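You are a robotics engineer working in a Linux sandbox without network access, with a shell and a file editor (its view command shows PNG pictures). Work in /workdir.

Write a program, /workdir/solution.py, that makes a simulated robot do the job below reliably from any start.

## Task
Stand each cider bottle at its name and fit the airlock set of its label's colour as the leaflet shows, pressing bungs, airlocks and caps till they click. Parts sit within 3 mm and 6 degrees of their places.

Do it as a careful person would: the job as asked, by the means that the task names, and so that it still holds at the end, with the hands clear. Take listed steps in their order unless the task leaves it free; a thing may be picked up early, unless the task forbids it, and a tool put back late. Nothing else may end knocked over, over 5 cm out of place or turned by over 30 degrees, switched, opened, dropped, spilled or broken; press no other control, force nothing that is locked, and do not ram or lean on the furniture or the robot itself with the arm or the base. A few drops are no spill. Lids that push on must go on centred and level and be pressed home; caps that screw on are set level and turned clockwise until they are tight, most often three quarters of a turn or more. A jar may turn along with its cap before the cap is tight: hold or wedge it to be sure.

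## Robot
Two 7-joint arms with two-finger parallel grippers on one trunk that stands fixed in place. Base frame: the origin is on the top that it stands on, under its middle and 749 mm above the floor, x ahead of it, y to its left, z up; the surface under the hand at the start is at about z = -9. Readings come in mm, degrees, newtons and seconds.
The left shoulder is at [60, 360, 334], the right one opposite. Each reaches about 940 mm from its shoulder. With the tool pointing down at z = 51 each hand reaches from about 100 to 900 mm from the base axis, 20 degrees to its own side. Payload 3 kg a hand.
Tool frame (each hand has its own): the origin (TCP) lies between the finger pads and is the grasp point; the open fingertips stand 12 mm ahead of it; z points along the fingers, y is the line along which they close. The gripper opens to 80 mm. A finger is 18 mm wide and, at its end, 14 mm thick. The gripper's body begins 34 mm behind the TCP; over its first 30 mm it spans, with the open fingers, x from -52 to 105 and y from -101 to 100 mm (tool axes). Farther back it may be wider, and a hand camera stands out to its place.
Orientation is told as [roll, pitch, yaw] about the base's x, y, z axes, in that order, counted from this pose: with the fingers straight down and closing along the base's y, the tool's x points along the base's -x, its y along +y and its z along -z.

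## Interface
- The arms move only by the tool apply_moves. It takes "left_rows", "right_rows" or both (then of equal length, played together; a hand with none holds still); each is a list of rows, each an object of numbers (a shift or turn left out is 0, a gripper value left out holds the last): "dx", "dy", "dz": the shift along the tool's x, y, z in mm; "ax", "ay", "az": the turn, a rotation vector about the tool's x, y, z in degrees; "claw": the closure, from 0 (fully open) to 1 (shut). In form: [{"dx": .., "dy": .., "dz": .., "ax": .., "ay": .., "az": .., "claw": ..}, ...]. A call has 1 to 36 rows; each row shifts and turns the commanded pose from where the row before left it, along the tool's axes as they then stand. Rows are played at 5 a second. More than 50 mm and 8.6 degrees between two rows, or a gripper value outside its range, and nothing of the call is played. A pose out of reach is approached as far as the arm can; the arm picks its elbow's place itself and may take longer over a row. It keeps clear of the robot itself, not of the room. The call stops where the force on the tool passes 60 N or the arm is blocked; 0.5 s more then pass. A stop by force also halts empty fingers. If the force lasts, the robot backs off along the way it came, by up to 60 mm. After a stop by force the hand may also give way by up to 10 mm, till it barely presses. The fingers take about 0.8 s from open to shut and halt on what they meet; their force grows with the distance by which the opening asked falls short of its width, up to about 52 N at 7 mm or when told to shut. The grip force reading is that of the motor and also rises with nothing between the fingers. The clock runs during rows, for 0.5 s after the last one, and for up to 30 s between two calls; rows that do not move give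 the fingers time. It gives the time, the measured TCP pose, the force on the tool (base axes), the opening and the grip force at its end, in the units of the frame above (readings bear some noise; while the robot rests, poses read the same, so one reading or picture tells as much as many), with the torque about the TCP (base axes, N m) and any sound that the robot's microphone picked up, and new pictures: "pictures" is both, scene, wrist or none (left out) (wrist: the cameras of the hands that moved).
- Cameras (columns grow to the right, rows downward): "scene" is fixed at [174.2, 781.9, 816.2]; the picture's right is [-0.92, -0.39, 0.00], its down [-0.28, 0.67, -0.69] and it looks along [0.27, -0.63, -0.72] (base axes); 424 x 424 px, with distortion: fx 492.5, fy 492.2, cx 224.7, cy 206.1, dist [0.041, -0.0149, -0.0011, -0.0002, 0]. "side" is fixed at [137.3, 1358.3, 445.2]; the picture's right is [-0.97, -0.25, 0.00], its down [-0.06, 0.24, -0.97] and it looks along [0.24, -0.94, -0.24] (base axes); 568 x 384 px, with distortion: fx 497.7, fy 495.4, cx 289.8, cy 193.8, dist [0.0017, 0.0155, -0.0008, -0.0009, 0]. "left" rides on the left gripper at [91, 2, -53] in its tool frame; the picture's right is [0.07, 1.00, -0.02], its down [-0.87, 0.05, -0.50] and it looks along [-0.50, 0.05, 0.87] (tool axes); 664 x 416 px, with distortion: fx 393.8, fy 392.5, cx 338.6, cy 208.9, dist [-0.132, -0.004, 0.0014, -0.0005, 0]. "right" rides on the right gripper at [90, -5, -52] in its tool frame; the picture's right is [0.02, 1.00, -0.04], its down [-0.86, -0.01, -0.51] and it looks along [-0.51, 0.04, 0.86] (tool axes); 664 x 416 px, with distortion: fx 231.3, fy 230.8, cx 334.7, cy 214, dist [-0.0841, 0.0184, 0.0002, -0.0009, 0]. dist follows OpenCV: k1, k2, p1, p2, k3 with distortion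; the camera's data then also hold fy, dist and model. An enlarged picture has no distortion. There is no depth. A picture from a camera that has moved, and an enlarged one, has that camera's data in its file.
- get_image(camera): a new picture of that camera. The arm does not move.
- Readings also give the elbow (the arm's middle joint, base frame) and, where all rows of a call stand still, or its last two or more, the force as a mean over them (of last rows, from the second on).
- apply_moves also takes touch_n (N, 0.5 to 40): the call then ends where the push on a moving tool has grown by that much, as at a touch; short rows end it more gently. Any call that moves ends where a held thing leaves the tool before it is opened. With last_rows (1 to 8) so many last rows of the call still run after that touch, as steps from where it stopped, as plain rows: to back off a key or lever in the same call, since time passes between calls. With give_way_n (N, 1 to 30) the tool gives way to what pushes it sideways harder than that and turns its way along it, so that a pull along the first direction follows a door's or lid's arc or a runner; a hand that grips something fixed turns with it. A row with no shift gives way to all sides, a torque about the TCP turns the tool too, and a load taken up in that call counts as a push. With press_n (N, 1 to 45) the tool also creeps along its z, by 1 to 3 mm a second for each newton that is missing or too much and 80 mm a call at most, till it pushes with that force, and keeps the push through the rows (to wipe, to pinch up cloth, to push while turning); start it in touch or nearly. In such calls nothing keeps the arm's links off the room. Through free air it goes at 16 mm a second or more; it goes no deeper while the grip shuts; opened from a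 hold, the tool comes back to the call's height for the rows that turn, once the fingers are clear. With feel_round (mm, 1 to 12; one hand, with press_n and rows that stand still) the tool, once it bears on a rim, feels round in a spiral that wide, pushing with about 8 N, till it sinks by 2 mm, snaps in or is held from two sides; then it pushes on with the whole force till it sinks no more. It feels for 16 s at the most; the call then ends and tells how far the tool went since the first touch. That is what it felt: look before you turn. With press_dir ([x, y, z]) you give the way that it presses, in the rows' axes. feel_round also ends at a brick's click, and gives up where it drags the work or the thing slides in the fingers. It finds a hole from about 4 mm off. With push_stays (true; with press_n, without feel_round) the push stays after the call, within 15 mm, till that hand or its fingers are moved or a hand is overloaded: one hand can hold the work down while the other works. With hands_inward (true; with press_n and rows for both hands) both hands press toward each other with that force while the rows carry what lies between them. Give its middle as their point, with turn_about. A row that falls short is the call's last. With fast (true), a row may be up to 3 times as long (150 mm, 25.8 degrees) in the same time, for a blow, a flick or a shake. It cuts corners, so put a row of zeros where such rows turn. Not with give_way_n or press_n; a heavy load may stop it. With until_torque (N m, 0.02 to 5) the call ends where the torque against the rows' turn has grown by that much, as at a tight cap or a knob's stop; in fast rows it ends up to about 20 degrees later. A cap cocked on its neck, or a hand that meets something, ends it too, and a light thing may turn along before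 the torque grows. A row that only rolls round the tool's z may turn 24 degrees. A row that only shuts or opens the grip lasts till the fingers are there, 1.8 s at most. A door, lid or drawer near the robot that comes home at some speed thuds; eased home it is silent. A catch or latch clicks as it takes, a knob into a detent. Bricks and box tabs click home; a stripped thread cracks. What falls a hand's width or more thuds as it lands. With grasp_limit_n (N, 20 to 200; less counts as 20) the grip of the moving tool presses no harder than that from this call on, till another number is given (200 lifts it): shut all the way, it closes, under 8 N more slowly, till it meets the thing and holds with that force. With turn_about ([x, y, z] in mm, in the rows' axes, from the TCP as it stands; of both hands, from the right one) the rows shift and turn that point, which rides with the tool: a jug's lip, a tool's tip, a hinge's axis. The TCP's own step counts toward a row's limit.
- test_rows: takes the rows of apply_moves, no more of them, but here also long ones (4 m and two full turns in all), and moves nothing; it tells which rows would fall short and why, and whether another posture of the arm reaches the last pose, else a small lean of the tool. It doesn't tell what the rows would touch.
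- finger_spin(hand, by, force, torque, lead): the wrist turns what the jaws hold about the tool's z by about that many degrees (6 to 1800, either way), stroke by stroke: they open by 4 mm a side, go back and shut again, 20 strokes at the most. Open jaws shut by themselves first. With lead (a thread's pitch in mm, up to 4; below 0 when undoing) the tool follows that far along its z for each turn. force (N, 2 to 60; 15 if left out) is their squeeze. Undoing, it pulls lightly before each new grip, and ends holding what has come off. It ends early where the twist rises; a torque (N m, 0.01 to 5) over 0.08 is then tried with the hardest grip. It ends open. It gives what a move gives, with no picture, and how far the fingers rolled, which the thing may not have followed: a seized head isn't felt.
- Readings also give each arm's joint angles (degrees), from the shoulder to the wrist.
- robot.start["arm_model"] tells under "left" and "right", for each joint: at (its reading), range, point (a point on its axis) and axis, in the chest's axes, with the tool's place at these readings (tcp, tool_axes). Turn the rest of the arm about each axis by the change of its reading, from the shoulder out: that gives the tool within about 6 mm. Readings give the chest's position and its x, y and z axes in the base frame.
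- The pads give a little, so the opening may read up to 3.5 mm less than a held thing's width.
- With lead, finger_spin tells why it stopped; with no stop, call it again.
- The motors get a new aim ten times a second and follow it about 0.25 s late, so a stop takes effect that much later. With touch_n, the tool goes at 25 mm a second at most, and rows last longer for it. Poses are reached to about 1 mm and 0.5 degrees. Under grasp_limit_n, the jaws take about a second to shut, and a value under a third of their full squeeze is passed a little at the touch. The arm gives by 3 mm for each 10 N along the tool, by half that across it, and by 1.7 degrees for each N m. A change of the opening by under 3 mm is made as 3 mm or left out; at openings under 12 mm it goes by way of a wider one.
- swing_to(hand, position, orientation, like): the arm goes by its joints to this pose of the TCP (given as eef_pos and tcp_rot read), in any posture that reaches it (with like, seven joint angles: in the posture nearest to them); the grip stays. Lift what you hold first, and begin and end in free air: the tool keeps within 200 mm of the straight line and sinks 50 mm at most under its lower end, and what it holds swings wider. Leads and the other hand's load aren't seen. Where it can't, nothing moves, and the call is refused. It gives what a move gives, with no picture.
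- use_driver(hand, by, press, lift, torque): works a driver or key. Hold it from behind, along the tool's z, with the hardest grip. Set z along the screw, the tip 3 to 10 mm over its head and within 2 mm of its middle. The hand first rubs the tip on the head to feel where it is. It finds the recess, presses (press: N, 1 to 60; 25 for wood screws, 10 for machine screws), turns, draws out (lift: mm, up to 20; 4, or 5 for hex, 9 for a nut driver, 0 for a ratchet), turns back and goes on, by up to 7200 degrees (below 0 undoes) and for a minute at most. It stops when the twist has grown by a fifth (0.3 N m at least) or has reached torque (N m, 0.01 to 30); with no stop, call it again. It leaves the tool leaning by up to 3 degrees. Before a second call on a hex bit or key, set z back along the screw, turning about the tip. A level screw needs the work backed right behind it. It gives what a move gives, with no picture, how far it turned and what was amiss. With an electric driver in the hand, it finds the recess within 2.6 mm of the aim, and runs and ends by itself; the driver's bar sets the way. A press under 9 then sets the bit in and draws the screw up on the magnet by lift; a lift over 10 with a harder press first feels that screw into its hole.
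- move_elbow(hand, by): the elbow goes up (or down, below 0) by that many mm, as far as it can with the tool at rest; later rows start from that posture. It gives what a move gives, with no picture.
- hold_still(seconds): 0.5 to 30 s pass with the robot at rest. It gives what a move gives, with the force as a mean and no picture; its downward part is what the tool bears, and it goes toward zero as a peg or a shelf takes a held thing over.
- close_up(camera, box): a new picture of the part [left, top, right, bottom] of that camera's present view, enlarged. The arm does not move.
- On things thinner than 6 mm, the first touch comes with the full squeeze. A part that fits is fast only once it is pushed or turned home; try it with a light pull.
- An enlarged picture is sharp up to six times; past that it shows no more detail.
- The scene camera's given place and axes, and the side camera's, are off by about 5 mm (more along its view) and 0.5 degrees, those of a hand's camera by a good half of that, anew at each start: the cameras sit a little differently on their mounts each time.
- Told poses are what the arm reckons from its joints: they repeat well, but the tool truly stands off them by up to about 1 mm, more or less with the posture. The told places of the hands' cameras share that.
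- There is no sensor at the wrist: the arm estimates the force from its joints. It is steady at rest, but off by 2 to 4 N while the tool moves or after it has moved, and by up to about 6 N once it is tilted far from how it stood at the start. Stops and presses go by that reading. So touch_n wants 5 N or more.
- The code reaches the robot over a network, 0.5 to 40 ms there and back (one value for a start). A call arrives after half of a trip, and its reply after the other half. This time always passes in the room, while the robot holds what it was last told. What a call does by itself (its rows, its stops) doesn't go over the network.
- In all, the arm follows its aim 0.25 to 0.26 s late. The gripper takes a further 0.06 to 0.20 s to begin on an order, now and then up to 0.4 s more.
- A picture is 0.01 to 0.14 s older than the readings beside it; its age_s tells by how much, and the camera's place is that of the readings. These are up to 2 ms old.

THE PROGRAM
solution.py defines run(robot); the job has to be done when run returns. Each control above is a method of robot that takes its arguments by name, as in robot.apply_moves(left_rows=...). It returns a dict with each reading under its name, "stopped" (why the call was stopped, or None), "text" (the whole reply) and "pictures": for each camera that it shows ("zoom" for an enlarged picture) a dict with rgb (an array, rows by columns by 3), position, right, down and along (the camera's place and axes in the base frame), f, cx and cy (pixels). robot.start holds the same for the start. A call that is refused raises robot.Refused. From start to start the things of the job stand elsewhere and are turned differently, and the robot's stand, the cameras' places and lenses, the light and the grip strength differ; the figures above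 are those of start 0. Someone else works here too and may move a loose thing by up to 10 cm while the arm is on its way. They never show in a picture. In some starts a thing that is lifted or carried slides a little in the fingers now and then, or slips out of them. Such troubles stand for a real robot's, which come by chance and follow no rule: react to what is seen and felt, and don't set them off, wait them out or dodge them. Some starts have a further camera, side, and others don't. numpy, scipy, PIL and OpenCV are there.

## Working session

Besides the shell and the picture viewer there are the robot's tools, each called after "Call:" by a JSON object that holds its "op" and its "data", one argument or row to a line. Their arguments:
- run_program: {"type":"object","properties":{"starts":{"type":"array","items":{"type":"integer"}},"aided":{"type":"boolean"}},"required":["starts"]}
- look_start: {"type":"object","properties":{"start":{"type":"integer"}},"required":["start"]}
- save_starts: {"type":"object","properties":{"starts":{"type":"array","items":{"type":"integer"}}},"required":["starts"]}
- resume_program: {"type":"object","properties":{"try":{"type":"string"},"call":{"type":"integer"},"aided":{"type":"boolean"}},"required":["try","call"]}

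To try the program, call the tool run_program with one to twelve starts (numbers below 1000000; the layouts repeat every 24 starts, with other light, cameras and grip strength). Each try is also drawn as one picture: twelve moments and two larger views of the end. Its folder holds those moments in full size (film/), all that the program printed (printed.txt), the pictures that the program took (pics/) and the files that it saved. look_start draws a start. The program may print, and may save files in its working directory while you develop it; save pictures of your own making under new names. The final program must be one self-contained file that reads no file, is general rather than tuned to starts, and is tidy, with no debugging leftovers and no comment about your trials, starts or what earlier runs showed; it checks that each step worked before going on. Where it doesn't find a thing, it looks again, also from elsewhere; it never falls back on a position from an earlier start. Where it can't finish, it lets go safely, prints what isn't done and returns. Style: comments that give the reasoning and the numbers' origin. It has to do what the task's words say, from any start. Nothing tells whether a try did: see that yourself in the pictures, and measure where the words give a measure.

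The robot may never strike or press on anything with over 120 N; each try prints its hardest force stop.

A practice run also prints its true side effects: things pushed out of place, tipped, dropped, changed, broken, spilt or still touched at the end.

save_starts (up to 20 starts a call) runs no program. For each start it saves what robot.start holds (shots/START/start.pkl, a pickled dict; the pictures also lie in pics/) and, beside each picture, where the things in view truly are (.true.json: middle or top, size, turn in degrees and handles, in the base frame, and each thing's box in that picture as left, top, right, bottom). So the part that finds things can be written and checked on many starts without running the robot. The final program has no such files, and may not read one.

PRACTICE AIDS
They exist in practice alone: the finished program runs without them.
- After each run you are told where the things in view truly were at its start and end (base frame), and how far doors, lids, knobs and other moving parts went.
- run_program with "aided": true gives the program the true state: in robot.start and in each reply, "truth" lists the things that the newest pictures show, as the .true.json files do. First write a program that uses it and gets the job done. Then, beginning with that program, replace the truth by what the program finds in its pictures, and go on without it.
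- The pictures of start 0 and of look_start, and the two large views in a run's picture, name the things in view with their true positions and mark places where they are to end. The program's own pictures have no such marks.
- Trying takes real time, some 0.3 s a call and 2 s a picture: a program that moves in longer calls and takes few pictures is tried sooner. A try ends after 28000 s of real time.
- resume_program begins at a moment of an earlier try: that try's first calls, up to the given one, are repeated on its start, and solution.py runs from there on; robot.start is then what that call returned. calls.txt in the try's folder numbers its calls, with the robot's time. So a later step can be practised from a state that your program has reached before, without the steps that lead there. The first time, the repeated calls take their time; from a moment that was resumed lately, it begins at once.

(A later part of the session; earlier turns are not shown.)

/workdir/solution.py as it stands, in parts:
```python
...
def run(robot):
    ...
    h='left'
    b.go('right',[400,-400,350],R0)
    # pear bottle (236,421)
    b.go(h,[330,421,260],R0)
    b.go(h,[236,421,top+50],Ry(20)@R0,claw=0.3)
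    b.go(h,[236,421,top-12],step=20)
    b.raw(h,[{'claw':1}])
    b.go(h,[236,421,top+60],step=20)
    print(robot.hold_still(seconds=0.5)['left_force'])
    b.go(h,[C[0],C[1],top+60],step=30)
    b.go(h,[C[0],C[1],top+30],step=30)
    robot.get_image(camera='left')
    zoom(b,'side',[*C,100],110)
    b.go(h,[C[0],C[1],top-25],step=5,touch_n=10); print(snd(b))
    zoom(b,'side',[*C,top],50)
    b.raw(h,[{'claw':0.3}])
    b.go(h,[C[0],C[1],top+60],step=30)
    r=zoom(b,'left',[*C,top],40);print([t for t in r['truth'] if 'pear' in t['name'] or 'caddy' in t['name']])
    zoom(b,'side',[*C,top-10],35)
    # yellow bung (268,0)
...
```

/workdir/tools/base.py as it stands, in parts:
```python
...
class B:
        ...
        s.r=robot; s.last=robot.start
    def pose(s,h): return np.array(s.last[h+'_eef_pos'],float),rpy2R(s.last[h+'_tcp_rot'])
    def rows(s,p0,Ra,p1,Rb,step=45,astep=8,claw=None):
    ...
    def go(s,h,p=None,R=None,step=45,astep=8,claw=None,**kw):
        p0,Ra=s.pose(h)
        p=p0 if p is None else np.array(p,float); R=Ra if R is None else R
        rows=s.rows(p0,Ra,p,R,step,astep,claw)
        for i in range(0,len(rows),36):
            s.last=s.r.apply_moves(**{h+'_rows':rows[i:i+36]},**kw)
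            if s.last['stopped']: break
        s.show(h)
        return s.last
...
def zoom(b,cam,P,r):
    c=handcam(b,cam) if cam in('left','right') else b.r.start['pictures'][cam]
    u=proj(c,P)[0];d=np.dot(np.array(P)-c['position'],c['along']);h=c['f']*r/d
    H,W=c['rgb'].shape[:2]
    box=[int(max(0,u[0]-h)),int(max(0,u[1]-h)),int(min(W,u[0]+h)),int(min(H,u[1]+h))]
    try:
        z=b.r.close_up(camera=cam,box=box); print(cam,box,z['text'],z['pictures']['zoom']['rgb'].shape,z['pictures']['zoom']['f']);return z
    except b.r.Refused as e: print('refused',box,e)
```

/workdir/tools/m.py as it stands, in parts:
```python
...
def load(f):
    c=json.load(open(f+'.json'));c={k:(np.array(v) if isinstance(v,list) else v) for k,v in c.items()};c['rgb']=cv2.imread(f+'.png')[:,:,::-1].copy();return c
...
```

View /workdir/view/a.png

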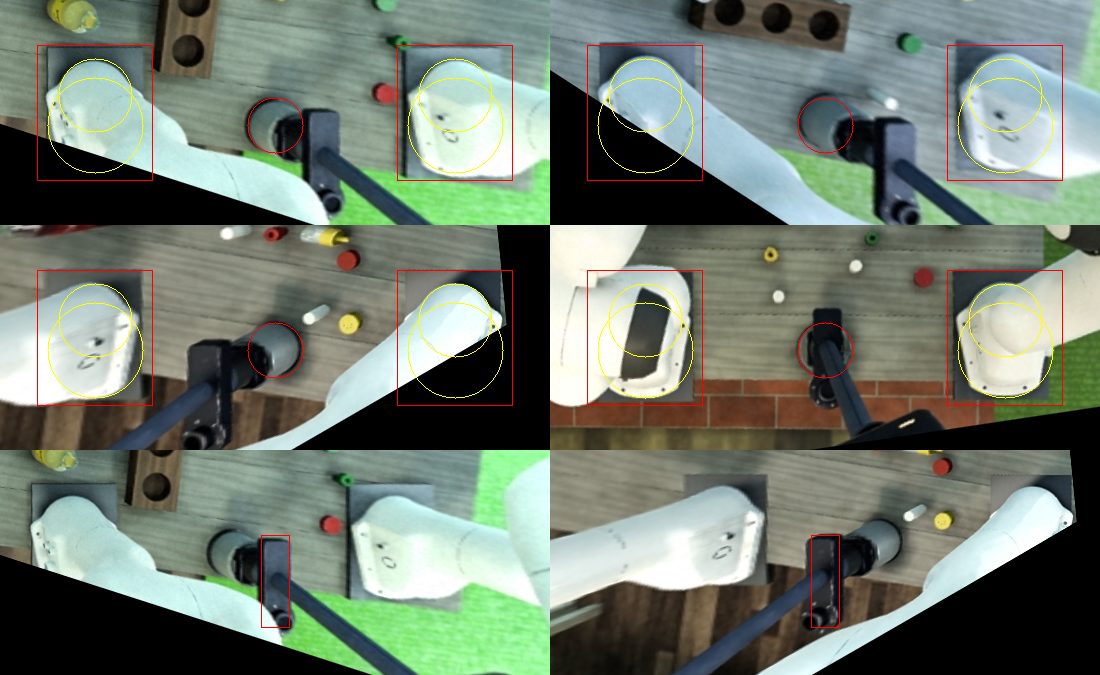

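```bash
cd /workdir; mkdir -p src dev; cat > src/00_head.py <<'E'
"""Stand three cider bottles in their caddy and fit their airlock sets.

Units are mm, degrees and newtons; places are in the base frame unless a name says otherwise.
"""
from dataclasses import dataclass, replace

import cv2
import numpy as np
from scipy import ndimage
from scipy.spatial.distance import cdist
from scipy.spatial.transform import Rotation

E
cat > src/10_geometry.py <<'E'

# ---------------------------------------------------------------------------------------------
# Geometry
# ---------------------------------------------------------------------------------------------

X, Y, UP = np.eye(3)
FINGERS_DOWN = np.diag([-1.0, 1.0, -1.0])  # the tool's axes at roll = pitch = yaw = 0


class Trouble(Exception):
    """A step did not work out; the caller may look again and repeat it."""


def unit(v):
    return v / np.maximum(np.linalg.norm(v, axis=-1, keepdims=True), 1e-12)


def turn(axis, degrees):
    """Rotation matrices about one unit axis, for a number or an array of angles."""
    a = np.radians(degrees)[..., None, None]
    cross = np.cross(np.eye(3), axis)
    return np.eye(3) + np.sin(a) * cross + (1 - np.cos(a)) * (cross @ cross)


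def from_rotvec(degrees):
    return Rotation.from_rotvec(degrees, degrees=True).as_matrix()


def to_rotvec(matrix):
    return Rotation.from_matrix(matrix).as_rotvec(degrees=True)


def apply(matrices, vectors):
    return (matrices @ np.asarray(vectors, float)[..., None])[..., 0]


def inverse(matrices):
    return np.swapaxes(matrices, -1, -2)


def angle_between(a, b):
    return np.degrees(np.arccos(np.clip(np.sum(unit(a) * unit(b), -1), -1, 1)))


def angle_about(axis, a, b):
    """The turn about the axis that takes a into the half plane of b."""
    return np.degrees(np.arctan2(np.cross(a, b) @ axis, np.sum(a * b, -1) - (a @ axis) * (b @ axis)))


def frame_along(axis):
    """Axes (as columns) whose z is the given one and whose y is level."""
    y = np.cross(UP, axis)
    y = unit(y) if np.linalg.norm(y) > 1e-6 else Y
    return np.column_stack([np.cross(y, axis), y, axis])


@dataclass
class Cylinder:
    foot: np.ndarray
    axis: np.ndarray
    radius: float
    length: float

    def bound(self):
        return self.foot + self.axis * self.length / 2, np.hypot(self.radius, self.length / 2)

    def distance(self, points):
        d = points - self.foot
        h = d @ self.axis
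        across = np.sqrt(np.maximum(np.sum(d * d, -1) - h * h, 0)) - self.radius
        along = np.abs(h - self.length / 2) - self.length / 2
        return np.hypot(np.maximum(across, 0), np.maximum(along, 0)) + np.minimum(np.maximum(across, along), 0)


@dataclass
class Box:
    middle: np.ndarray
    axes: np.ndarray
    half: np.ndarray

    def bound(self):
        return self.middle, np.linalg.norm(self.half)

    def distance(self, points):
        d = np.abs((points - self.middle) @ self.axes) - self.half
        return np.linalg.norm(np.maximum(d, 0), axis=-1) + np.minimum(d.max(-1), 0)


FAR = 40.0  # gaps wider than this are all equally good, which saves computing them


def gaps(solids, centres, radii):
    """For each sphere (centres: ... x n x 3), its distance from the nearest solid, up to FAR."""
    flat = centres.reshape(-1, 3)
    sizes = np.broadcast_to(radii, centres.shape[:-1]).ravel()
    out = np.full(len(flat), FAR)
    if solids:
        middles, reaches = map(np.array, zip(*(solid.bound() for solid in solids)))
        close = cdist(middles, flat) < reaches[:, None] + sizes + FAR
        for solid, near in zip(solids, close):
            if near.any():
                out[near] = np.minimum(out[near], solid.distance(flat[near]) - sizes[near])
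    return out.reshape(centres.shape[:-1])

E
cat > src/20_arm.py <<'E'

# ---------------------------------------------------------------------------------------------
# The robot's body: kinematics, and spheres that cover it
# ---------------------------------------------------------------------------------------------

FINGERTIP = 12.0  # ahead of the TCP, from the robot's data
FULL_OPENING = 80.0

# Rows of x, y, z, radius in the tool's frame. The robot's data give only a box round the gripper,
# too coarse for work between bottles, so its outline was measured in pictures from the side.
HAND_BODY = np.array(
    [(x, y, -45, 11.5) for x in (-9, 9) for y in np.linspace(-91, 91, 13)]  # the slim lower edge
    + [(0, y, -72, 32) for y in np.linspace(-76, 76, 7)]
    + [(-41, y, z, 15) for y in (-8, 8) for z in (-54, -75)]  # the block opposite the camera
    + [(95, 0, -64, 24), (62, 0, -82, 16)]  # the camera and its stalk
    + [(0, 0, -135, 48), (0, 68, -115, 34), (68, 0, -115, 34)],  # the flange and its lug
    float)


def hand_spheres(opening):
    """Centres and radii of the spheres that cover the hand at this opening; fingers come first."""
    finger = [(x, opening / 2 + y, z, r) for y, z, r, xs in (
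        (3.5, 8.5, 3.5, (-5.5, 5.5)), (10.5, 8.5, 3.5, (-5.5, 5.5)), (7.5, 0, 7.5, (-2.5, 2.5)),
        (13, -13, 8, (-2.5, 2.5)), (17, -26, 10, (-2, 2))) for x in xs]
    rows = np.vstack([finger, np.array(finger) * (1, -1, 1, 1), HAND_BODY])
    return rows[:, :3], rows[:, 3]


FINGER_SPHERES = 20


def stand_solids():
    """The parts of the robot that never move: both arms' plates and feet, and the mast."""
    solids = [Cylinder(np.array([0.0, 0, -20]), UP, 58, 100),
              Box(np.array([-15.0, 0, 95]), np.eye(3), np.array([98.0, 30, 22])),
              Cylinder(np.array([0.0, 0, 100]), unit(np.array([-0.23, 0, 1])), 26, 900)]
    for y in (-360.0, 360.0):
        solids += [Box(np.array([30, y, -10]), np.eye(3), np.array([130.0, 98, 11])),
                   Cylinder(np.array([60, y, 0]), UP, 74, 60),
                   Cylinder(np.array([60, y, 0]), UP, 62, 290),
                   Cylinder(np.array([0, y, 0]), UP, 97, 35),
                   Cylinder(np.array([-10, y, 0]), UP, 80, 125)]
    return solids


def two_turns(a, b, start, end, branch):
    """Angles with turn(a, first) turn(b, second) start = end, for axes at right angles."""
    on_a, on_b = end @ a, start @ b
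    rest = np.sum(start * start, -1) - on_a ** 2 - on_b ** 2
    side = branch * np.sqrt(np.where(rest >= 0, rest, np.nan))
    middle = on_a[:, None] * a + on_b[:, None] * b + side[:, None] * np.cross(a, b)
    return angle_about(a, middle, end), angle_about(b, start, middle)


class Arm:
    """One arm's kinematics, from robot.start["arm_model"]. Postures are rows of seven angles."""

    LIMIT_MARGIN = 7.0  # left to the arm's own choice of elbow during rows

    def __init__(self, model, chest):
        self.at = np.array(model["at"])
        self.low, self.high = np.array(model["range"]).T
        self.points = np.array(model["point"]) + chest
        self.axes = unit(np.array(model["axis"]))
        self.tcp = np.array(model["tcp"]) + chest
        self.tool = Rotation.from_matrix(np.array(model["tool_axes"]).T).as_matrix()
        p, a = self.points, self.axes
        shoulder, elbow, wrist = p[1], p[3], p[5]
        forearm = a[4] * ((elbow - wrist) @ a[4])
        back = -self.tool[:, 2]
        # (joint that carries it, centre, radius); the links are 110 to 125 mm thick in pictures.
        spheres = [(0, shoulder + k * a[1], 64) for k in (-68, 0, 68)]
        spheres += [(1, shoulder + k * (p[2] - shoulder), 66) for k in (0.3, 0.55, 0.8)]
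        spheres += [(2, elbow + k * a[3], 60) for k in (-55, 0, 55)]
        spheres += [(4, wrist + k * forearm, 62) for k in (0.8, 0.6)]
        spheres += [(4, wrist + k * forearm - side * a[5], r)
                    for k, side, r in ((0.45, 50, 50), (0.3, 82, 38), (0.16, 85, 40), (0, 78, 52))]
        spheres += [(5, wrist, 56)] + [(5, self.tcp + k * back, 50) for k in (180, 215, 245)]
        self.carriers, self.centres, self.radii = map(np.array, zip(*spheres))
        self.upper = self.carriers <= 2  # what the hand and its load could run into

    def links(self, postures):
        """Rotation and shift of each link from where it is in the model."""
        rotation, shift = np.eye(3), np.zeros(3)
        rotations, shifts = [], []
        for i in range(7):
            joint = turn(self.axes[i], postures[:, i] - self.at[i])
            shift = shift + apply(rotation, self.points[i] - joint @ self.points[i])
            rotation = rotation @ joint
            rotations.append(rotation)
            shifts.append(shift)
        return np.stack(rotations, 1), np.stack(shifts, 1)

    def forward(self, postures):
        """The tool's places and axes, and the centres of the links' spheres."""
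        rotations, shifts = self.links(postures)
        spheres = apply(rotations[:, self.carriers], self.centres) + shifts[:, self.carriers]
        return rotations[:, 6] @ self.tcp + shifts[:, 6], rotations[:, 6] @ self.tool, spheres

    def solve(self, places, axes, step=12.0):
        """All postures that reach the poses, with the last joint on a grid: (pose numbers, postures).

        With the last joint fixed, the wrist's place is known; its distance from the shoulder gives
        the elbow's angle, and the two joint groups at wrist and shoulder follow in closed form.
        """
        p, a = self.points, self.axes
        shoulder, wrist = p[1], p[5]
        grid = np.arange(self.low[6] + 12, self.high[6] - 11, step) - self.at[6]
        pose, t7 = np.repeat(np.arange(len(places)), len(grid)), np.tile(grid, len(places))
        r7 = (axes @ self.tool.T)[pose]
        r6 = r7 @ turn(a[6], -t7)
        to_shoulder = shoulder - (places[pose] + r7 @ (p[6] - self.tcp) + r6 @ (wrist - p[6]))
        u, v = wrist - p[3], shoulder - p[3]
        cosine = (u @ u + v @ v - np.sum(to_shoulder ** 2, -1)) / (2 * np.sqrt((u @ u) * (v @ v)))
        folded = angle_about(a[3], u, v)
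        t4 = folded - np.sign(folded) * np.degrees(np.arccos(np.clip(cosine, -1, 1)))
        # Past a cosine of -0.94 the arm is nearly stretched and rows would spin the elbow.
        keep = (cosine > -0.94) & (t4 + self.at[3] < self.high[3] - self.LIMIT_MARGIN)
        pose, t7, t4, r6, to_shoulder = pose[keep], t7[keep], t4[keep], r6[keep], to_shoulder[keep]
        r4 = turn(a[3], t4)
        found = []
        for wrist_branch in (1, -1):
            t5, t6 = two_turns(a[4], a[5], apply(inverse(r6), to_shoulder), inverse(r4) @ v - u, wrist_branch)
            r3 = r6 @ inverse(r4 @ turn(a[4], t5) @ turn(a[5], t6))
            for branch in (1, -1):
                t1, t2 = two_turns(a[0], a[1], np.tile(a[2], (len(r3), 1)), r3 @ a[2], branch)
                t3 = angle_about(a[2], a[1], inverse(turn(a[0], t1) @ turn(a[1], t2)) @ r3 @ a[1])
                found.append(np.column_stack([t1, t2, t3, t4, t5, t6, t7]))
        middle = (self.low + self.high) / 2
        postures = (np.vstack(found) + self.at - middle + 180) % 360 - 180 + middle
        keep = self.allowed(postures, self.LIMIT_MARGIN)
        keep &= (np.abs(postures[:, [0, 2, 4]]) < (150, 110, 125)).all(1)  # one family: elbow above
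        return np.tile(pose, 4)[keep], postures[keep]

    def allowed(self, postures, margin):
        # Beyond 135 degrees in the sixth joint the hand folds against the forearm.
        return ((postures > self.low + margin) & (postures < self.high - margin)).all(-1) & (postures[..., 5] < 135)

    def awkwardness(self, postures):
        """Near zero for an upright elbow with every joint well inside its range."""
        room = np.minimum(postures - self.low, self.high - postures)
        twist = (postures[:, 2] / 70) ** 2 + (postures[:, 4] / 80) ** 2 + (postures[:, 0] / 150) ** 2
        return 6 * np.exp(-room / 9).sum(1) + twist + 2 * np.exp((45 - postures[:, 3]) / 10)

    def follow(self, postures, places, axes, rounds=3):
        """The postures nearest to the given ones that reach nearby poses, as rows would find them."""
        for _ in range(rounds):
            rotations, shifts = self.links(postures)
            tcp, tool = rotations[:, 6] @ self.tcp + shifts[:, 6], rotations[:, 6] @ self.tool
            joint_axes = apply(rotations, self.axes)
            levers = tcp[:, None] - apply(rotations, self.points) - shifts
            jacobian = inverse(np.concatenate([np.cross(joint_axes, levers) / 300, joint_axes], -1))
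            error = np.hstack([(places - tcp) / 300, np.radians(to_rotvec(axes @ inverse(tool)))])
            weights = np.linalg.solve(jacobian @ inverse(jacobian) + 1e-4 * np.eye(6), error[..., None])
            postures = postures + np.degrees(inverse(jacobian) @ weights)[..., 0].clip(-25, 25)
        return postures

E
cat > tools/build.py <<'E'
import glob,sys
s=''.join(open(f).read() for f in sorted(glob.glob('/workdir/src/*.py')))
s=s.rstrip('\n')+'\n'
open('/workdir/tools/sol.py','w').write(s)
for f in sys.argv[1:]: s+='\n\n'+open(f).read()
open('/workdir/solution.py','w').write(s)
compile(s,'solution.py','exec')
E
python3 tools/build.py; cat > /tmp/a.py <<'E'
import sys,pickle,time;sys.path.insert(0,'tools')
from sol import *
np.set_printoptions(precision=1,suppress=True,linewidth=200)
d=pickle.load(open('shots/0/start.pkl','rb'))
for h in('left','right'):
    A=Arm(d['arm_model'][h],np.array(d['chest position']))
    rng=np.random.default_rng(0)
    P=rng.uniform([100,-500,0],[600,500,300],(300,3));R=turn(UP,rng.uniform(-180,180,300))@turn(Y,rng.uniform(-40,40,300))@FINGERS_DOWN
    t=time.time();i,q=A.solve(P,R);print(time.time()-t,len(q),len(set(i)))
    t=time.time();p,r,s=A.forward(q);print(time.time()-t,np.abs(p-P[i]).max(),np.abs(r-R[i]).max())
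    i,q=A.solve(np.array([d[h+'_eef_pos']]),FINGERS_DOWN[None]);o=np.argsort(A.awkwardness(q));print(q[o[:4]],d[h+'_joint angles'])
# compare follower with the robot's own choice
import re
for run,st in(('004_start0',0),('005_start5',5)):
  d=pickle.load(open(f'shots/{st}/start.pkl','rb'))
  last={h:np.array(d[h+'_joint angles']) for h in('left','right')}
  for l in open(f'runs/{run}/printed.txt'):
    if l.startswith('t '):
        h=l.split()[2];v=[np.array(eval(x)) for x in re.findall(r'\[.*?\]',l)[:4]]
        A=Arm(d['arm_model'][h],np.array(d['chest position']))
        q=last[h][None];p0,r0,_=A.forward(q);p1,r1,_=A.forward(v[3][None])
        if np.abs(v[3]-q).max()>5:
            for k in np.linspace(0,1,30): q=A.follow(q,p0+k*(p1-p0),r0@from_rotvec(k*to_rotvec(inverse(r0)@r1)))
            print(h,last[h],'->',v[3],'err',q[0]-v[3])
        last[h]=v[3]
E
python3 /tmp/a.py
```

```text
0.02035355567932129 1675 205
0.005032777786254883 0.08581188713924348 2.020580873916285e-14
[[-26.9  -7.7  37.3 130.3   5.7  56.    7. ]
 [ 67.  -10.6 -54.2 130.1 -10.3  56.6  19. ]
 [-63.  -19.6  70.6 129.5  21.7  59.1  -5. ]
 [ 89.4 -23.9 -73.5 129.1 -26.4  60.8  31. ]] [4.7, -6.2, 6.5, 130.2, 0.8, 55.9, 10.7]
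0.021771669387817383 1852 219
0.00533747673034668 0.09273143652609406 2.6645352591003757e-15
[[ 29.4  -6.9 -11.8 140.3  -1.9  46.5  19. ]
 [-40.3 -12.4  57.6 139.9  14.2  47.7   7. ]
 [ 81.8 -15.  -63.8 139.7 -18.1  48.5  31. ]
 [-58.2 -24.8  74.5 138.8  30.6  52.5  -5. ]] [-17.0, -8.1, 34.4, 140.1, 6.3, 46.9, 12.8]
right [-17.   -8.1  34.4 140.1   6.3  46.9  12.8] -> [-19.1 -23.6  21.7 141.8  10.   60.7  -4.2] err [-0.6 -0.1  0.6 -0.   0.3  0.  -0.2]
left [  4.7  -6.2   6.5 130.2   0.8  55.9  10.7] -> [ 13.9 -39.4   7.8 170.8   6.7  48.4  -0.5] err [ 0.1  0.  -0.1  0.  -0.1 -0.   0.1]
left [ 13.9 -39.4   7.8 170.9   6.7  48.5  -0.5] -> [-18.8 -20.3 -18.4 151.9  -8.9  47.9 -16.1] err [-0.  0.  0.  0.  0. -0. -0.]
left [-18.8 -20.3 -18.4 151.9  -8.9  47.9 -16.1] -> [-32.1 -19.   -4.8 152.1  -2.   46.6  68.9] err [ 0. -0. -0. -0. -0.  0.  0.]
right [-19.1 -23.6  21.7 141.8  10.   60.7  -4.2] -> [ -3.6 -15.3  50.6 162.2  23.9  30.   24.8] err [ 0.1  0.  -0.1  0.  -0.  -0.   0. ]
right [ -3.6 -15.3  50.6 162.2  23.9  30.   24.8] -> [-16.2  18.5  38.8 145.8 -15.5  29.9  36.3] err [ 0.9 -0.2 -0.8  0.   0.7 -0.1 -0.5]
right [-16.2  18.5  38.8 145.8 -15.5  29.9  36.3] -> [-17.3  32.7  38.9 115.2  -9.6  67.2  28.1] err [ 0.6 -0.2 -0.6  0.   0.4 -0.1 -0.3]
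right [-17.3  32.7  38.9 115.2  -9.6  67.2  28.1] -> [ -7.6 -17.1  55.6 162.3  27.7  30.3  22.4] err [-0.2 -0.1  0.2 -0.   0.1  0.  -0.1]
right [ -7.6 -17.1  55.6 162.3  27.7  30.3  22.4] -> [ 29.9   9.3  57.1 154.9  89.9  -5.7 -95.9] err [ 1.1 -0.3 -1.   0.   0.1  0.3  0. ]
right [ 29.9   9.3  57.1 154.9  89.9  -5.7 -95.9] -> [  75.2   21.6    8.5  138.1  132.6   -0.6 -139.8] err [ 0.3 -0.  -0.2  0.1 -0.3  0.1  0.4]
right [  5.9 -12.5   6.3 143.8   1.8  48.6  10.9] -> [ -1.5 -38.6  -4.7 151.7  -3.   66.7  -4. ] err [ 0.1 -0.  -0.1 -0.  -0.1  0.   0.1]
left [ 10.6  -1.2   7.2 119.4   0.2  61.8  17.8] -> [ -4.5 -47.8  -9.4 170.4  -8.3  57.2  -6.3] err [ 0.2 -0.  -0.2 -0.  -0.2  0.   0.1]
left [ -4.5 -47.8  -9.4 170.4  -8.3  57.2  -6.3] -> [-69.6 -88.4  72.6 172.7  54.6  99.5 -64.4] err [ 61.7  43.  -81.6   5.4 -66.5 -32.5  57.7]
left [-69.6 -88.4  72.6 172.7  54.6  99.5 -64.4] -> [-70.7 -96.2  79.8 172.9  62.2 105.5 -67.6] err [ 2.2  8.9 -3.2  0.9 -3.5 -7.8  3.9]
left [-70.8 -96.1  79.8 172.8  62.1 105.5 -67.6] -> [-70.6 -90.5  70.8 172.   53.  101.7 -65.5] err [-2.5 -6.8  2.4 -0.7  2.6  5.7 -3.7]
left [-69.6 -90.6  70.7 171.9  53.1 102.1 -64.6] -> [-71.2 -98.4  75.2 172.1  57.7 108.4 -68.4] err [ 2.7  7.9 -2.8  0.9 -3.  -6.9  4.1]
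```

```bash
cd /workdir; sed -i 's/def solve(self, places, axes, step=12.0)/def solve(self, places, axes, step=4.0)/' src/20_arm.py
cat > src/30_picture.py <<'E'

# ---------------------------------------------------------------------------------------------
# Pictures
# ---------------------------------------------------------------------------------------------

@dataclass
class Picture:
    rgb: np.ndarray
    position: np.ndarray
    axes: np.ndarray  # columns: right, down, along
    focal: np.ndarray
    centre: np.ndarray
    dist: np.ndarray
    hidden: np.ndarray = None  # pixels that show the robot itself

    @staticmethod
    def of(data):
        axes = Rotation.from_matrix(np.column_stack([data["right"], data["down"], data["along"]])).as_matrix()
        return Picture(np.ascontiguousarray(data["rgb"], np.uint8), np.array(data["position"], float), axes,
                       np.array([data["f"], data.get("fy", data["f"])]), np.array([data["cx"], data["cy"]]),
                       np.array(data.get("dist", np.zeros(5)), float))

    @property
    def size(self):
        return np.array(self.rgb.shape[1::-1])

    def corrected(self, error):
        """The same picture with the camera shifted and turned, in its own axes, by six numbers."""
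        return replace(self, position=self.position + self.axes @ error[:3], axes=self.axes @ from_rotvec(error[3:]))

    def carried(self, place, axes):
        """The same camera, so far told in a frame that has this place and these axes."""
        return replace(self, position=place + axes @ self.position, axes=axes @ self.axes)

    def depth(self, points):
        return (points - self.position) @ self.axes[:, 2]

    def project(self, points):
        local = (points - self.position) @ self.axes
        x, y = np.moveaxis(local[..., :2] / np.maximum(local[..., 2:], 1e-3), -1, 0)
        k1, k2, p1, p2, k3 = self.dist
        # The lens's polynomial folds back outside the picture, so it is held at its corner's value.
        r2 = np.minimum(x * x + y * y, 1.3 * np.sum((self.size / 2 / self.focal) ** 2))
        gain = 1 + r2 * (k1 + r2 * (k2 + r2 * k3)) + np.clip(2 * p1 * y + 2 * p2 * x, -0.02, 0.02)
        return np.stack([x * gain + p2 * r2, y * gain + p1 * r2], -1) * self.focal + self.centre

    def rays(self, pixels):
        flat = ((np.asarray(pixels, float) - self.centre) / self.focal).reshape(-1, 1, 2)
        ideal = cv2.undistortPointsIter(flat, np.eye(3), self.dist, None, None, (cv2.TERM_CRITERIA_COUNT, 20, 0))
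        rays = np.column_stack([ideal[:, 0], np.ones(len(flat))]) @ self.axes.T
        return unit(rays).reshape(np.shape(pixels)[:-1] + (3,))

    def at_height(self, pixels, z):
        rays = self.rays(pixels)
        return self.position + rays * (z - self.position[2]) / np.minimum(rays[..., 2:], -1e-3)

    def shows(self, pixels, border=2):
        inside = ((pixels >= border) & (pixels <= self.size - 1 - border)).all(-1)
        if self.hidden is not None:
            columns, rows = np.moveaxis(np.clip(pixels, 0, self.size - 1).round().astype(int), -1, 0)
            inside &= ~self.hidden[rows, columns]
        return inside

    def cover(self, centres, radii):
        """The pixels that show any of these spheres (worked out on every fourth, for speed)."""
        columns, rows = np.meshgrid(np.arange(1.5, self.size[0], 4), np.arange(1.5, self.size[1], 4))
        to = centres - self.position
        ahead = self.rays(np.stack([columns, rows], -1)) @ to.T
        hit = (ahead > 0) & (np.sum(to * to, -1) - ahead ** 2 < radii ** 2) & (np.sum(to * to, -1) > (radii + 8) ** 2)
        return cv2.resize(hit.any(-1).astype(np.float32), tuple(map(int, self.size))) > 0.2


def sample(image, pixels):
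    """Values of an image at a two-dimensional array of pixel places."""
    return cv2.remap(image, pixels.astype(np.float32), None, cv2.INTER_LINEAR, borderMode=cv2.BORDER_REPLICATE)

E
cat > src/60_hand.py <<'E'

# ---------------------------------------------------------------------------------------------
# Moving a hand
# ---------------------------------------------------------------------------------------------

ROW_KEYS = ("dx", "dy", "dz", "ax", "ay", "az")


class Hand:
    """One hand with its arm and camera: readings, clearances, and moves that keep clear."""

    def __init__(self, name, robot, room):
        self.name, self.robot, self.room = name, robot, room
        self.arm = Arm(robot.start["arm_model"][name], np.array(robot.start["chest position"]))
        self.other = None
        self.load = None  # the part in the fingers, in the tool's frame
        self.heard = ""
        self.random = np.random.default_rng(0)
        self.read(robot.start)
        self.told_camera = Picture.of(robot.start["pictures"][name]).carried(-self.axes.T @ self.place, self.axes.T)
        self.camera_error = np.zeros(6)

    def read(self, reply):
        self.place = np.array(reply[self.name + "_eef_pos"], float)
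        self.axes = Rotation.from_euler("xyz", reply[self.name + "_tcp_rot"], degrees=True).as_matrix() @ FINGERS_DOWN
        self.posture = np.array(reply[self.name + "_joint angles"], float)
        self.force = np.array(reply[self.name + "_force"], float)
        self.opening = reply[self.name + "_width"]

    def call(self, control, **arguments):
        try:
            reply = getattr(self.robot, control)(**arguments)
        except self.robot.Refused as refusal:
            raise Trouble(f"{control} was refused: {refusal}") from None
        if self.name + "_eef_pos" in reply:
            self.read(reply)
            self.other.read(reply)
        return reply

    # ----- seeing

    @property
    def camera(self):
        """The calibrated camera in the tool's frame."""
        return self.told_camera.corrected(self.camera_error)

    def body(self):
        """Centres and radii of the spheres of hand and arm as they stand."""
        centres, radii = hand_spheres(self.opening)
        links = self.arm.forward(self.posture[None])[2][0]
        return np.vstack([self.place + centres @ self.axes.T, links]), np.concatenate([radii, self.arm.radii])

    def look(self, points=None):
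        """A picture from this hand's camera: whole, or enlarged round the given points."""
        if points is None:
            data = self.call("get_image", camera=self.name)["pictures"][self.name]
        else:
            camera = self.camera.carried(self.place, self.axes)
            pixels = camera.project(points)
            low, high = np.maximum(pixels.min(0), 0), np.minimum(pixels.max(0), camera.size)
            if (high - low < 8).any():
                raise Trouble("the place is out of the camera's view")
            half = np.maximum(high - low, camera.size / 6) / 2  # sharp up to six times
            middle = np.clip((low + high) / 2, half, camera.size - half)
            box = [int(v) for v in np.concatenate([middle - half, middle + half]).round()]
            data = self.call("close_up", camera=self.name, box=box)["pictures"]["zoom"]
        picture = Picture.of(data).corrected(self.camera_error)
        picture.hidden = picture.cover(*self.body()) | picture.cover(*self.other.body())
        return picture

    def viewpoints(self, target, eyes, rolls):
        """Tool poses that aim the camera at the target from each eye, at each roll about its axis."""
        frames = np.array([frame_along(unit(target - eye)) for eye in eyes])
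        axes = (frames[:, None] @ turn(UP, np.asarray(rolls, float)) @ self.camera.axes.T).reshape(-1, 3, 3)
        return np.repeat(eyes, len(rolls), 0) - axes @ self.camera.position, axes

    # ----- clearances

    def hand_gaps(self, places, axes, opening, skip=()):
        """For each tool pose, the hand's distance from everything but the table and the skipped parts."""
        centres, radii = hand_spheres(opening)
        return self.room.gaps(places[:, None] + centres @ inverse(axes), radii, skip).min(1)

    def arm_gaps(self, postures):
        """For each posture, the links' distance from the room and the whole arm's from the robot."""
        places, axes, links = self.arm.forward(postures)
        moving = self.arm.carriers >= 2
        gap = self.room.gaps(links[:, moving], self.arm.radii[moving]).min(1)
        gap = np.minimum(gap, (links[..., 2] - self.arm.radii).min(1) - self.room.table)
        centres, radii = HAND_BODY[26:, :3], HAND_BODY[26:, 3] + 8
        centres, radii = np.vstack([centres, [(0, -35, -15), (0, 35, -15)]]), np.append(radii, (38, 38))
        hand = places[:, None] + centres @ inverse(axes)
        to_own = np.linalg.norm(hand[:, :, None] - links[:, None, self.arm.upper], axis=-1)
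        gap = np.minimum(gap, (to_own - radii[:, None] - self.arm.radii[self.arm.upper]).min((1, 2)))
        others, other_radii = self.other.body()
        whole = np.concatenate([hand, links], 1)
        to_other = (cdist(whole.reshape(-1, 3), others[46:]) - other_radii[46:] - 25).min(1).reshape(whole.shape[:2])
        return np.minimum(gap, (to_other - np.append(radii, self.arm.radii)).min(1))

    def travel_gaps(self, postures):
        """For each posture, the least distance of arm, hand and load from anything."""
        places, axes, _ = self.arm.forward(postures)
        centres, radii = hand_spheres(self.opening)
        if self.load:
            centres, radii = (np.concatenate(pair) for pair in zip((centres, radii), self.load.spheres()))
        spheres = places[:, None] + centres @ inverse(axes)
        gap = np.minimum(self.room.gaps(spheres, radii), spheres[..., 2] - radii - self.room.table).min(1)
        if self.load and self.load.kind == "bottle":  # open and full to its shoulder: keep it upright
            gap[angle_between(axes @ self.load.axis, UP) > 15] = -FAR
        return np.minimum(gap, self.arm_gaps(postures))

    def reach(self, places, axes):
        """For each tool pose, the easiest clear posture and its cost (infinite where there is none)."""
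        best, costs = np.tile(self.posture, (len(places), 1)), np.full(len(places), np.inf)
        pose, postures = self.arm.solve(places, axes)
        cost = self.arm.awkwardness(postures)
        # Clearances are the slow part: find them only for every third of each pose's easiest postures.
        order = np.lexsort((cost, pose))
        rank = np.arange(len(order)) - np.searchsorted(pose[order], pose[order])
        order = order[(rank % 3 == 0) & (rank < 15)]
        if len(order):
            pose, postures, gap = pose[order], postures[order], self.arm_gaps(postures[order])
            cost = np.where(gap > 10, cost[order] + 2 * np.exp((10 - gap.clip(10)) / 8), np.inf)
            order = np.argsort(-cost)
            best[pose[order]], costs[pose[order]] = postures[order], cost[order]
        return best, costs

    # ----- long moves, by the joints

    def route(self, goal):
        """Postures that lead to the goal on straight lines in the joints, clear of everything."""
        start = self.posture
        margin = min(18.0, self.travel_gaps(np.array([start, goal])).min() - 1.5)

        def passable(a, b):
            steps = int(np.abs((b - a) * (1, 1, 1, 1, 0.5, 0.5, 0.3)).sum() / 2.5) + 3
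            line = np.linspace(a, b, steps)
            return all(self.travel_gaps(part).min() >= margin for part in (line[steps // 2 % 6::6], line))

        def length(*postures):
            return np.linalg.norm(np.diff(postures, axis=0), axis=1).sum()

        if passable(start, goal):
            return [goal]
        from_start, to_goal = [], []
        for spread in (0, 12, 25, 45, 45):
            # Ways lead over things: try raised points of the direct line, then ever wilder ones.
            vias = start + self.random.uniform(-0.1, 1.1, (60, 1)).clip(0, 1) * (goal - start)
            vias += self.random.normal(0, spread, vias.shape)
            places, axes, _ = self.arm.forward(vias)
            places[:, 2] += self.random.uniform(30, 280, len(vias))
            if self.load and self.load.kind == "bottle":
                leaning = axes @ self.load.axis
                axes = from_rotvec(unit(np.cross(leaning, UP)) * angle_between(leaning, UP)[:, None]) @ axes
            vias = self.arm.follow(vias, places, axes, rounds=6)
            vias = vias[self.arm.allowed(vias, 5) & (vias[:, 3] > 45) & (self.travel_gaps(vias) > 20)]
            for via in sorted(vias, key=lambda via: length(start, via, goal))[:25]:
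                first, second = passable(start, via), passable(via, goal)
                if first and second:
                    return [via, goal]
                from_start += [via] * first
                to_goal += [via] * second
            pairs = sorted(((a, b) for a in from_start for b in to_goal), key=lambda ab: length(start, *ab, goal))
            for a, b in pairs[:40]:
                if passable(a, b):
                    return [a, b, goal]
        raise Trouble("there is no clear way for the arm")

    def swing(self, goal):
        for posture in self.route(goal):
            self.swing_straight(posture)

    def swing_straight(self, goal):
        line = np.linspace(self.posture, goal, 21)
        places, axes, _ = self.arm.forward(line)
        astray = np.linalg.norm(places - np.linspace(places[0], places[-1], 21), axis=1).max()
        # swing_to takes the straight way in the joints only within its own bounds (200 and 50 mm).
        if astray > 140 or places[:, 2].min() < min(places[0, 2], places[-1, 2]) - 30:
            self.swing_straight(line[10])
            self.swing_straight(goal)
            return
        orientation = Rotation.from_matrix(axes[-1] @ FINGERS_DOWN).as_euler("xyz", degrees=True)
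        reply = self.call("swing_to", hand=self.name, position=places[-1].tolist(),
                          orientation=orientation.tolist(), like=goal.tolist())
        if reply["stopped"] or np.linalg.norm(self.place - places[-1]) > 8:
            raise Trouble(f"the arm's swing ended early: {reply['stopped']}")

    def go(self, places, axes, extra=0.0):
        """Swing to the best of these tool poses that is clear and within reach; give its number."""
        postures, costs = self.reach(places, axes)
        costs = costs + extra + np.abs(postures - self.posture).max(1) / 200
        for i in np.argsort(costs)[:np.isfinite(costs).sum()]:
            if self.travel_gaps(postures[i][None])[0] > 15:
                self.swing(postures[i])
                return i
        raise Trouble("no such pose is clear and within reach")

    def park(self):
        """Wait high up on this arm's own side, out of the other's way and view."""
        side = np.sign(self.arm.points[0, 1])
        outward = turn(UP, 60 * side)
        place = self.arm.points[0] + outward @ (420, 0, 110)
        if np.linalg.norm(self.place - place) > 20:
            self.go(place[None], (outward @ FINGERS_DOWN)[None])

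    # ----- short moves, by rows

    def rows_to(self, place, axes, step):
        rotation = to_rotvec(self.axes.T @ axes)
        count = int(min(34, max(np.linalg.norm(place - self.place) / step, np.linalg.norm(rotation) / 8) + 1))
        frames = self.axes @ from_rotvec(np.arange(count)[:, None] * rotation / count)
        shifts = inverse(frames) @ (place - self.place) / count
        return [dict(zip(ROW_KEYS, np.append(shift, rotation / count).tolist())) for shift in shifts]

    def play(self, rows, **options):
        return self.call("apply_moves", **{self.name + "_rows": rows}, **options)

    def move(self, place, axes=None, step=20.0, **options):
        """A straight move of the TCP; gives the reason if it was stopped."""
        return self.play(self.rows_to(place, self.axes if axes is None else axes, step), **options)["stopped"]

    def rest(self):
        """Let the arm settle: a picture is up to 0.14 s older than the pose that comes with it."""
        self.call("hold_still", seconds=0.5)

    def open(self, width):
        self.play([{"claw": float(np.clip(1 - width / FULL_OPENING, 0, 1))}])

E
cat > dev/survey.py <<'E'
import pickle,time
class Room:
    table=0.0
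    def __init__(s): s.solids=stand_solids()+[Box(np.array([900.,0,300]),np.eye(3),np.array([150.,2000,300]))];s.extra=[Box(np.array([700.,0,150]),np.eye(3),np.array([300.,2000,170]))]
    def gaps(s,c,r,skip=()): return gaps(s.solids+s.extra,c,r)
def run(robot):
    room=Room();L=Hand('left',robot,room);R=Hand('right',robot,room);L.other=R;R.other=L
    out={'start':robot.start,'survey':[],'calib':[],'truth':{}}
    def keep(reply):
        for t in reply.get('truth',[]): out['truth'][(t['name'],tuple(t.get('centre',t.get('top',()))))]=t
    keep(robot.start)
    for h in(L,R):
        def wrap(f):
            def g(c,**k):
                r=f(c,**k);keep(r)
                if c=='swing_to': print(r['t'],np.round(np.array(r[k['hand']+'_joint angles'])-k['like'],1),np.round(np.array(r[k['hand']+'_eef_pos'])-k['position'],1))
                return r
            return g
        h.call=wrap(h.call)
    T=time.time()
    for h in(L,R): h.move(np.append(h.place[:2],400),step=40);h.open(0)
    for h,side in((L,1),(R,-1)):
        h.other.park()
        for x,y in((220,520),(500,500),(500,170),(180,140)):
            eye=np.array([x,y*side,480.])
            try:
                p,a=h.viewpoints(eye*(1,1,0),eye[None],[-90,90]);
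                h.go(p,a);h.rest()
                a=h.look();h.move(h.place+(45,-20*side,0));h.rest();b=h.look()
                out['survey'].append((h.name,a.__dict__,b.__dict__))
            except Trouble as e: print('TROUBLE',x,y*side,e)
    print('survey',time.time()-T)
    th=list(out['truth'].values());C=[t for t in th if 'caddy' in t['name']][0]
    c=np.array(C['centre']);room.extra=[Box(np.array([780.,0,150]),np.eye(3),np.array([200.,2000,150]))]+[Cylinder(np.array(t['centre'])*(1,1,0),UP,31,150) for t in th if 'cider' in t['name']]
    for h in(R,L):
        h.other.park()
        for az,lean,dist in((0,0,230),(90,0,230),(180,0,230),(270,0,230),(0,35,230),(90,35,230),(180,35,230),(270,35,230),(45,0,330)):
            eye=c+turn(UP,C['yaw']+az)@turn(Y,lean)@UP*dist
            p,a=h.viewpoints(c,eye[None],np.arange(0,360,15))
            want=turn(UP,C['yaw']+az)@X
            try:
                i=h.go(p,a,(angle_between(a[:,:,0]*(1,1,0),want)/25)**2 if lean==0 else 0);h.rest()
                out['calib'].append((h.name,h.look().__dict__))
            except Trouble as e: print('TROUBLE',az,lean,e)
        out['fingers_'+h.name]=[]
        for w in(0,40):
            h.open(w);out['fingers_'+h.name].append((h.opening,h.place,h.axes,h.look(h.place+np.array([[12,-w/2-20,16],[12,w/2+20,16],[-12,0,0]])@h.axes.T).__dict__))
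    print('all',time.time()-T)
    pickle.dump(out,open('data.pkl','wb'))
    print('\n'*30,[(t['name'],t.get('centre'),t.get('size'),t.get('yaw')) for t in out['truth'].values() if not any(w in t['name'] for w in('bottle','bung','bell','cap')) and not t['name'].endswith('airlock')])
E
python3 tools/build.py dev/survey.py
```

```text
(no output)
```

Call:
{"op": "run_program", "data": {
  "starts": [0],
  "aided": true
}}

```text
start 0: the program ran to its end; ended at 125 s after 111 calls; force stops 0; side effects: none; picture: runs/006_start0/film.png
truly, at the start (base frame, mm): bottle caddy middle [336.0, 257.0, 7.0], turned -106.0 degrees; apple cider bottle middle [408.0, 469.0, 65.0], turned 79.0 degrees; airlock bell middle [467.0, 183.0, 8.0], turned 66.0 degrees; pear cider bottle middle [507.0, 369.0, 65.0], turned 163.0 degrees; airlock bell middle [315.0, -4.0, 8.0], turned 6.0 degrees; cherry cider bottle middle [513.0, 473.0, 65.0], turned 155.0 degrees; airlock bell middle [462.0, -268.0, 8.0], turned 161.0 degrees; green bung middle [341.0, 48.0, 4.0], turned 72.0 degrees; green airlock middle [336.0, -245.0, 7.0], turned -36.0 degrees; green airlock cap middle [160.0, -167.0, -3.0], turned 158.0 degrees; yellow bung middle [161.0, 100.0, 4.0], turned 27.0 degrees; yellow airlock middle [479.0, -20.0, 7.0], turned -22.0 degrees; yellow airlock cap middle [261.0, 60.0, -3.0], turned 117.0 degrees; red bung middle [394.0, 45.0, 4.0], turned -124.0 degrees; red airlock middle [494.0, -166.0, 7.0], turned 88.0 degrees; red airlock cap middle [334.0, -314.0, -3.0], turned -109.0 degrees
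truly, at the end (base frame, mm): bottle caddy middle [336.0, 257.0, 7.0], turned -106.0 degrees; apple cider bottle middle [408.0, 469.0, 65.0], turned 79.0 degrees; airlock bell middle [467.0, 183.0, 8.0], turned 66.0 degrees; pear cider bottle middle [507.0, 369.0, 65.0], turned 163.0 degrees; airlock bell middle [315.0, -4.0, 8.0], turned 6.0 degrees; cherry cider bottle middle [513.0, 473.0, 65.0], turned 155.0 degrees; airlock bell middle [462.0, -268.0, 8.0], turned 161.0 degrees; green bung middle [341.0, 48.0, 4.0], turned 72.0 degrees; green airlock middle [336.0, -245.0, 7.0], turned -36.0 degrees; green airlock cap middle [160.0, -167.0, -3.0], turned 158.0 degrees; yellow bung middle [161.0, 100.0, 4.0], turned 27.0 degrees; yellow airlock middle [479.0, -20.0, 7.0], turned -22.0 degrees; yellow airlock cap middle [261.0, 60.0, -3.0], turned 117.0 degrees; red bung middle [394.0, 45.0, 4.0], turned -124.0 degrees; red airlock middle [494.0, -166.0, 7.0], turned 88.0 degrees; red airlock cap middle [334.0, -314.0, -3.0], turned -109.0 degrees
8.1 [ 1.9  0.  -1.4 -0.1 -0.7  0.1  0.7] [ 0.8  0.2 -0.4]
9.7 [ 0.6 -0.2 -0.5 -0.  -0.2 -0.   0.2] [-0.4  0.3  0.1]
15.1 [-2.6  0.1  2.9 -0.2 -0.4  0.2  0.2] [ 0.3 -0.  -0.1]
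19.9 [-2.3  0.   2.9 -0.  -0.5  0.   0.7] [-0.5 -0.8  0.4]
21.1 [-3.6  0.2  4.1 -0.1 -0.7 -0.2  0.5] [ 0.2 -0.3 -0.5]
27.2 [-1.   0.   0.9 -0.   0.3  0.2 -0.5] [-0.5 -0.3 -0.3]
32.5 [ 0.4  0.1 -0.5 -0.1 -0.2  0.1  0.1] [ 0.1  1.  -0.1]
35.1 [ 1.2 -0.  -0.9 -0.1 -0.4  0.2  0.6] [ 0.5 -0.5  0.2]
37.5 [ 0.1  0.  -0.1 -0.1 -0.1 -0.1  0.2] [ 0.2 -0.5 -0.1]
42.9 [ 0.1  0.3 -0.2 -0.3 -0.1  0.2  0. ] [ 0.7 -0.2 -0.1]
47.8 [-0.6 -0.   0.7 -0.1 -0.1 -0.   0.3] [0.3 0.4 0.5]
48.9 [-1.  -0.1  1.1  0.1 -0.3 -0.3  0. ] [ 0.   0.  -0.2]
55.0 [-0.2 -0.2 -0.   0.1  0.1 -0.1 -0.3] [ 0.3 -0.2  0. ]
survey 49.06364583969116
61.3 [-1.4  0.2  2.2 -0.4 -1.7 -0.1  0.8] [-0.1  0.6 -0.2]
66.5 [-1.6 -0.1  1.7 -0.3 -1.4  0.7  0.8] [-0.1  0.3  0.5]
70.1 [-1.5  0.5  1.2 -0.4 -2.4  0.7  1.8] [ 0.4 -0.4 -0.4]
77.3 [ 0.6  0.  -0.7 -0.1  0.5  0.3 -0.2] [-0.4  0.1 -0. ]
80.6 [-1.8  0.1  1.8  0.1 -1.2 -0.2  0.6] [ 0.3 -0.1  0.3]
84.6 [-1.5  0.1  1.9  0.1 -1.7 -0.1  0.9] [-0.1  0.2 -0.4]
TROUBLE 180 35 swing_to was refused: it found no way there; nothing moved
TROUBLE 270 35 no such pose is clear and within reach
88.3 [ 1.  -0.2 -0.9  0.3  1.7 -0.4 -1.4] [ 0.2 -0.8  0.1]
94.9 [ 3.2  0.1 -3.  -0.1 -0.7  0.1  0.5] [-0.1  1.1  0.2]
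97.9 [ 2.4 -0.4 -1.8  0.2 -0.9 -0.1  0.9] [0.2 0.9 0.1]
100.7 [-1.  -0.   1.1 -0.1  0.1  0.  -0.3] [ 0.6  0.5 -0.2]
TROUBLE 90 0 swing_to was refused: it found no way there; nothing moved
104.1 [-2.8 -0.1  2.9  0.   0.3 -0.2 -0.5] [ 0.1 -0.1  0.5]
107.2 [ 1.7  0.1 -1.6 -0.2  0.   0.1  0.3] [ 1.  -0.5  0.2]
110.3 [-0.8 -0.1  0.7  0.1 -0.2 -0.   0.5] [ 0.2  0.3 -0.1]
114.7 [-0.6  0.   0.6 -0.1 -0.2  0.  -0.1] [ 0.6  0.2 -0.1]
117.3 [ 0.3 -0.1 -0.5 -0.  -0.   0.1  0. ] [-0.1  0.5  0.1]
TROUBLE 270 35 no such pose is clear and within reach
122.0 [-0.1 -0.2 -0.1  0.1  0.   0.1 -0.1] [-0.1  0.7  0.1]
all 105.54110431671143






























 []
```

```bash
cd /workdir; python3 - <<'E'
s=open('dev/survey.py').read()
s=s.replace("""                r=f(c,**k);keep(r)
                if c=='swing_to': print(r['t'],np.round(np.array(r[k['hand']+'_joint angles'])-k['like'],1),np.round(np.array(r[k['hand']+'_eef_pos'])-k['position'],1))
""","""                try: r=f(c,**k)
                except Trouble as e:
                    h=f.__self__;g_=np.array(k['like']);line=np.linspace(h.posture,g_,9);p,a,_=h.arm.forward(line)
                    print('REFUSED',e,h.name,h.posture,g_.round(1),'\\n',p.round().tolist(),h.travel_gaps(line).round(),angle_between(a[:,:,2],-UP).round())
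                    if np.abs(g_-h.posture).max()<8: raise
                    h.swing_straight(line[4]);r=g(c,**k)
                keep(r)
""")
s=s.replace("import pickle,time","import pickle,time,builtins\nLOG=open('log.txt','w')\ndef print(*a): builtins.print(*a,file=LOG,flush=True)")
open('dev/survey.py','w').write(s)
open('dev/swingtest.py','w').write(s+'''
    h=L;h.go(np.array([[450,-60,330.]]),(turn(UP,-40)@FINGERS_DOWN)[None])
    room.extra=[];room.table=-200
    q0=h.posture.copy();q1,c=h.reach(np.array([[330,600,-12.]]),(turn(UP,60)@FINGERS_DOWN)[None]);q1=q1[0]
    h.go(np.array([[400,620,120.]]),(turn(UP,-40)@turn(Y,-20)@FINGERS_DOWN)[None]);q0=h.posture.copy()
    q1,c=h.reach(np.array([[250,660,-25.]]),(turn(UP,80)@turn(Y,15)@FINGERS_DOWN)[None]);q1=q1[0]
    try: h.swing_straight(q1)
    except Trouble as e: print(e)
    print(q0,q1.round(1),h.posture,((h.posture-q0)/(q1-q0)).round(2))
''')
E
python3 tools/build.py dev/swingtest.py
```

```text
(no output)
```

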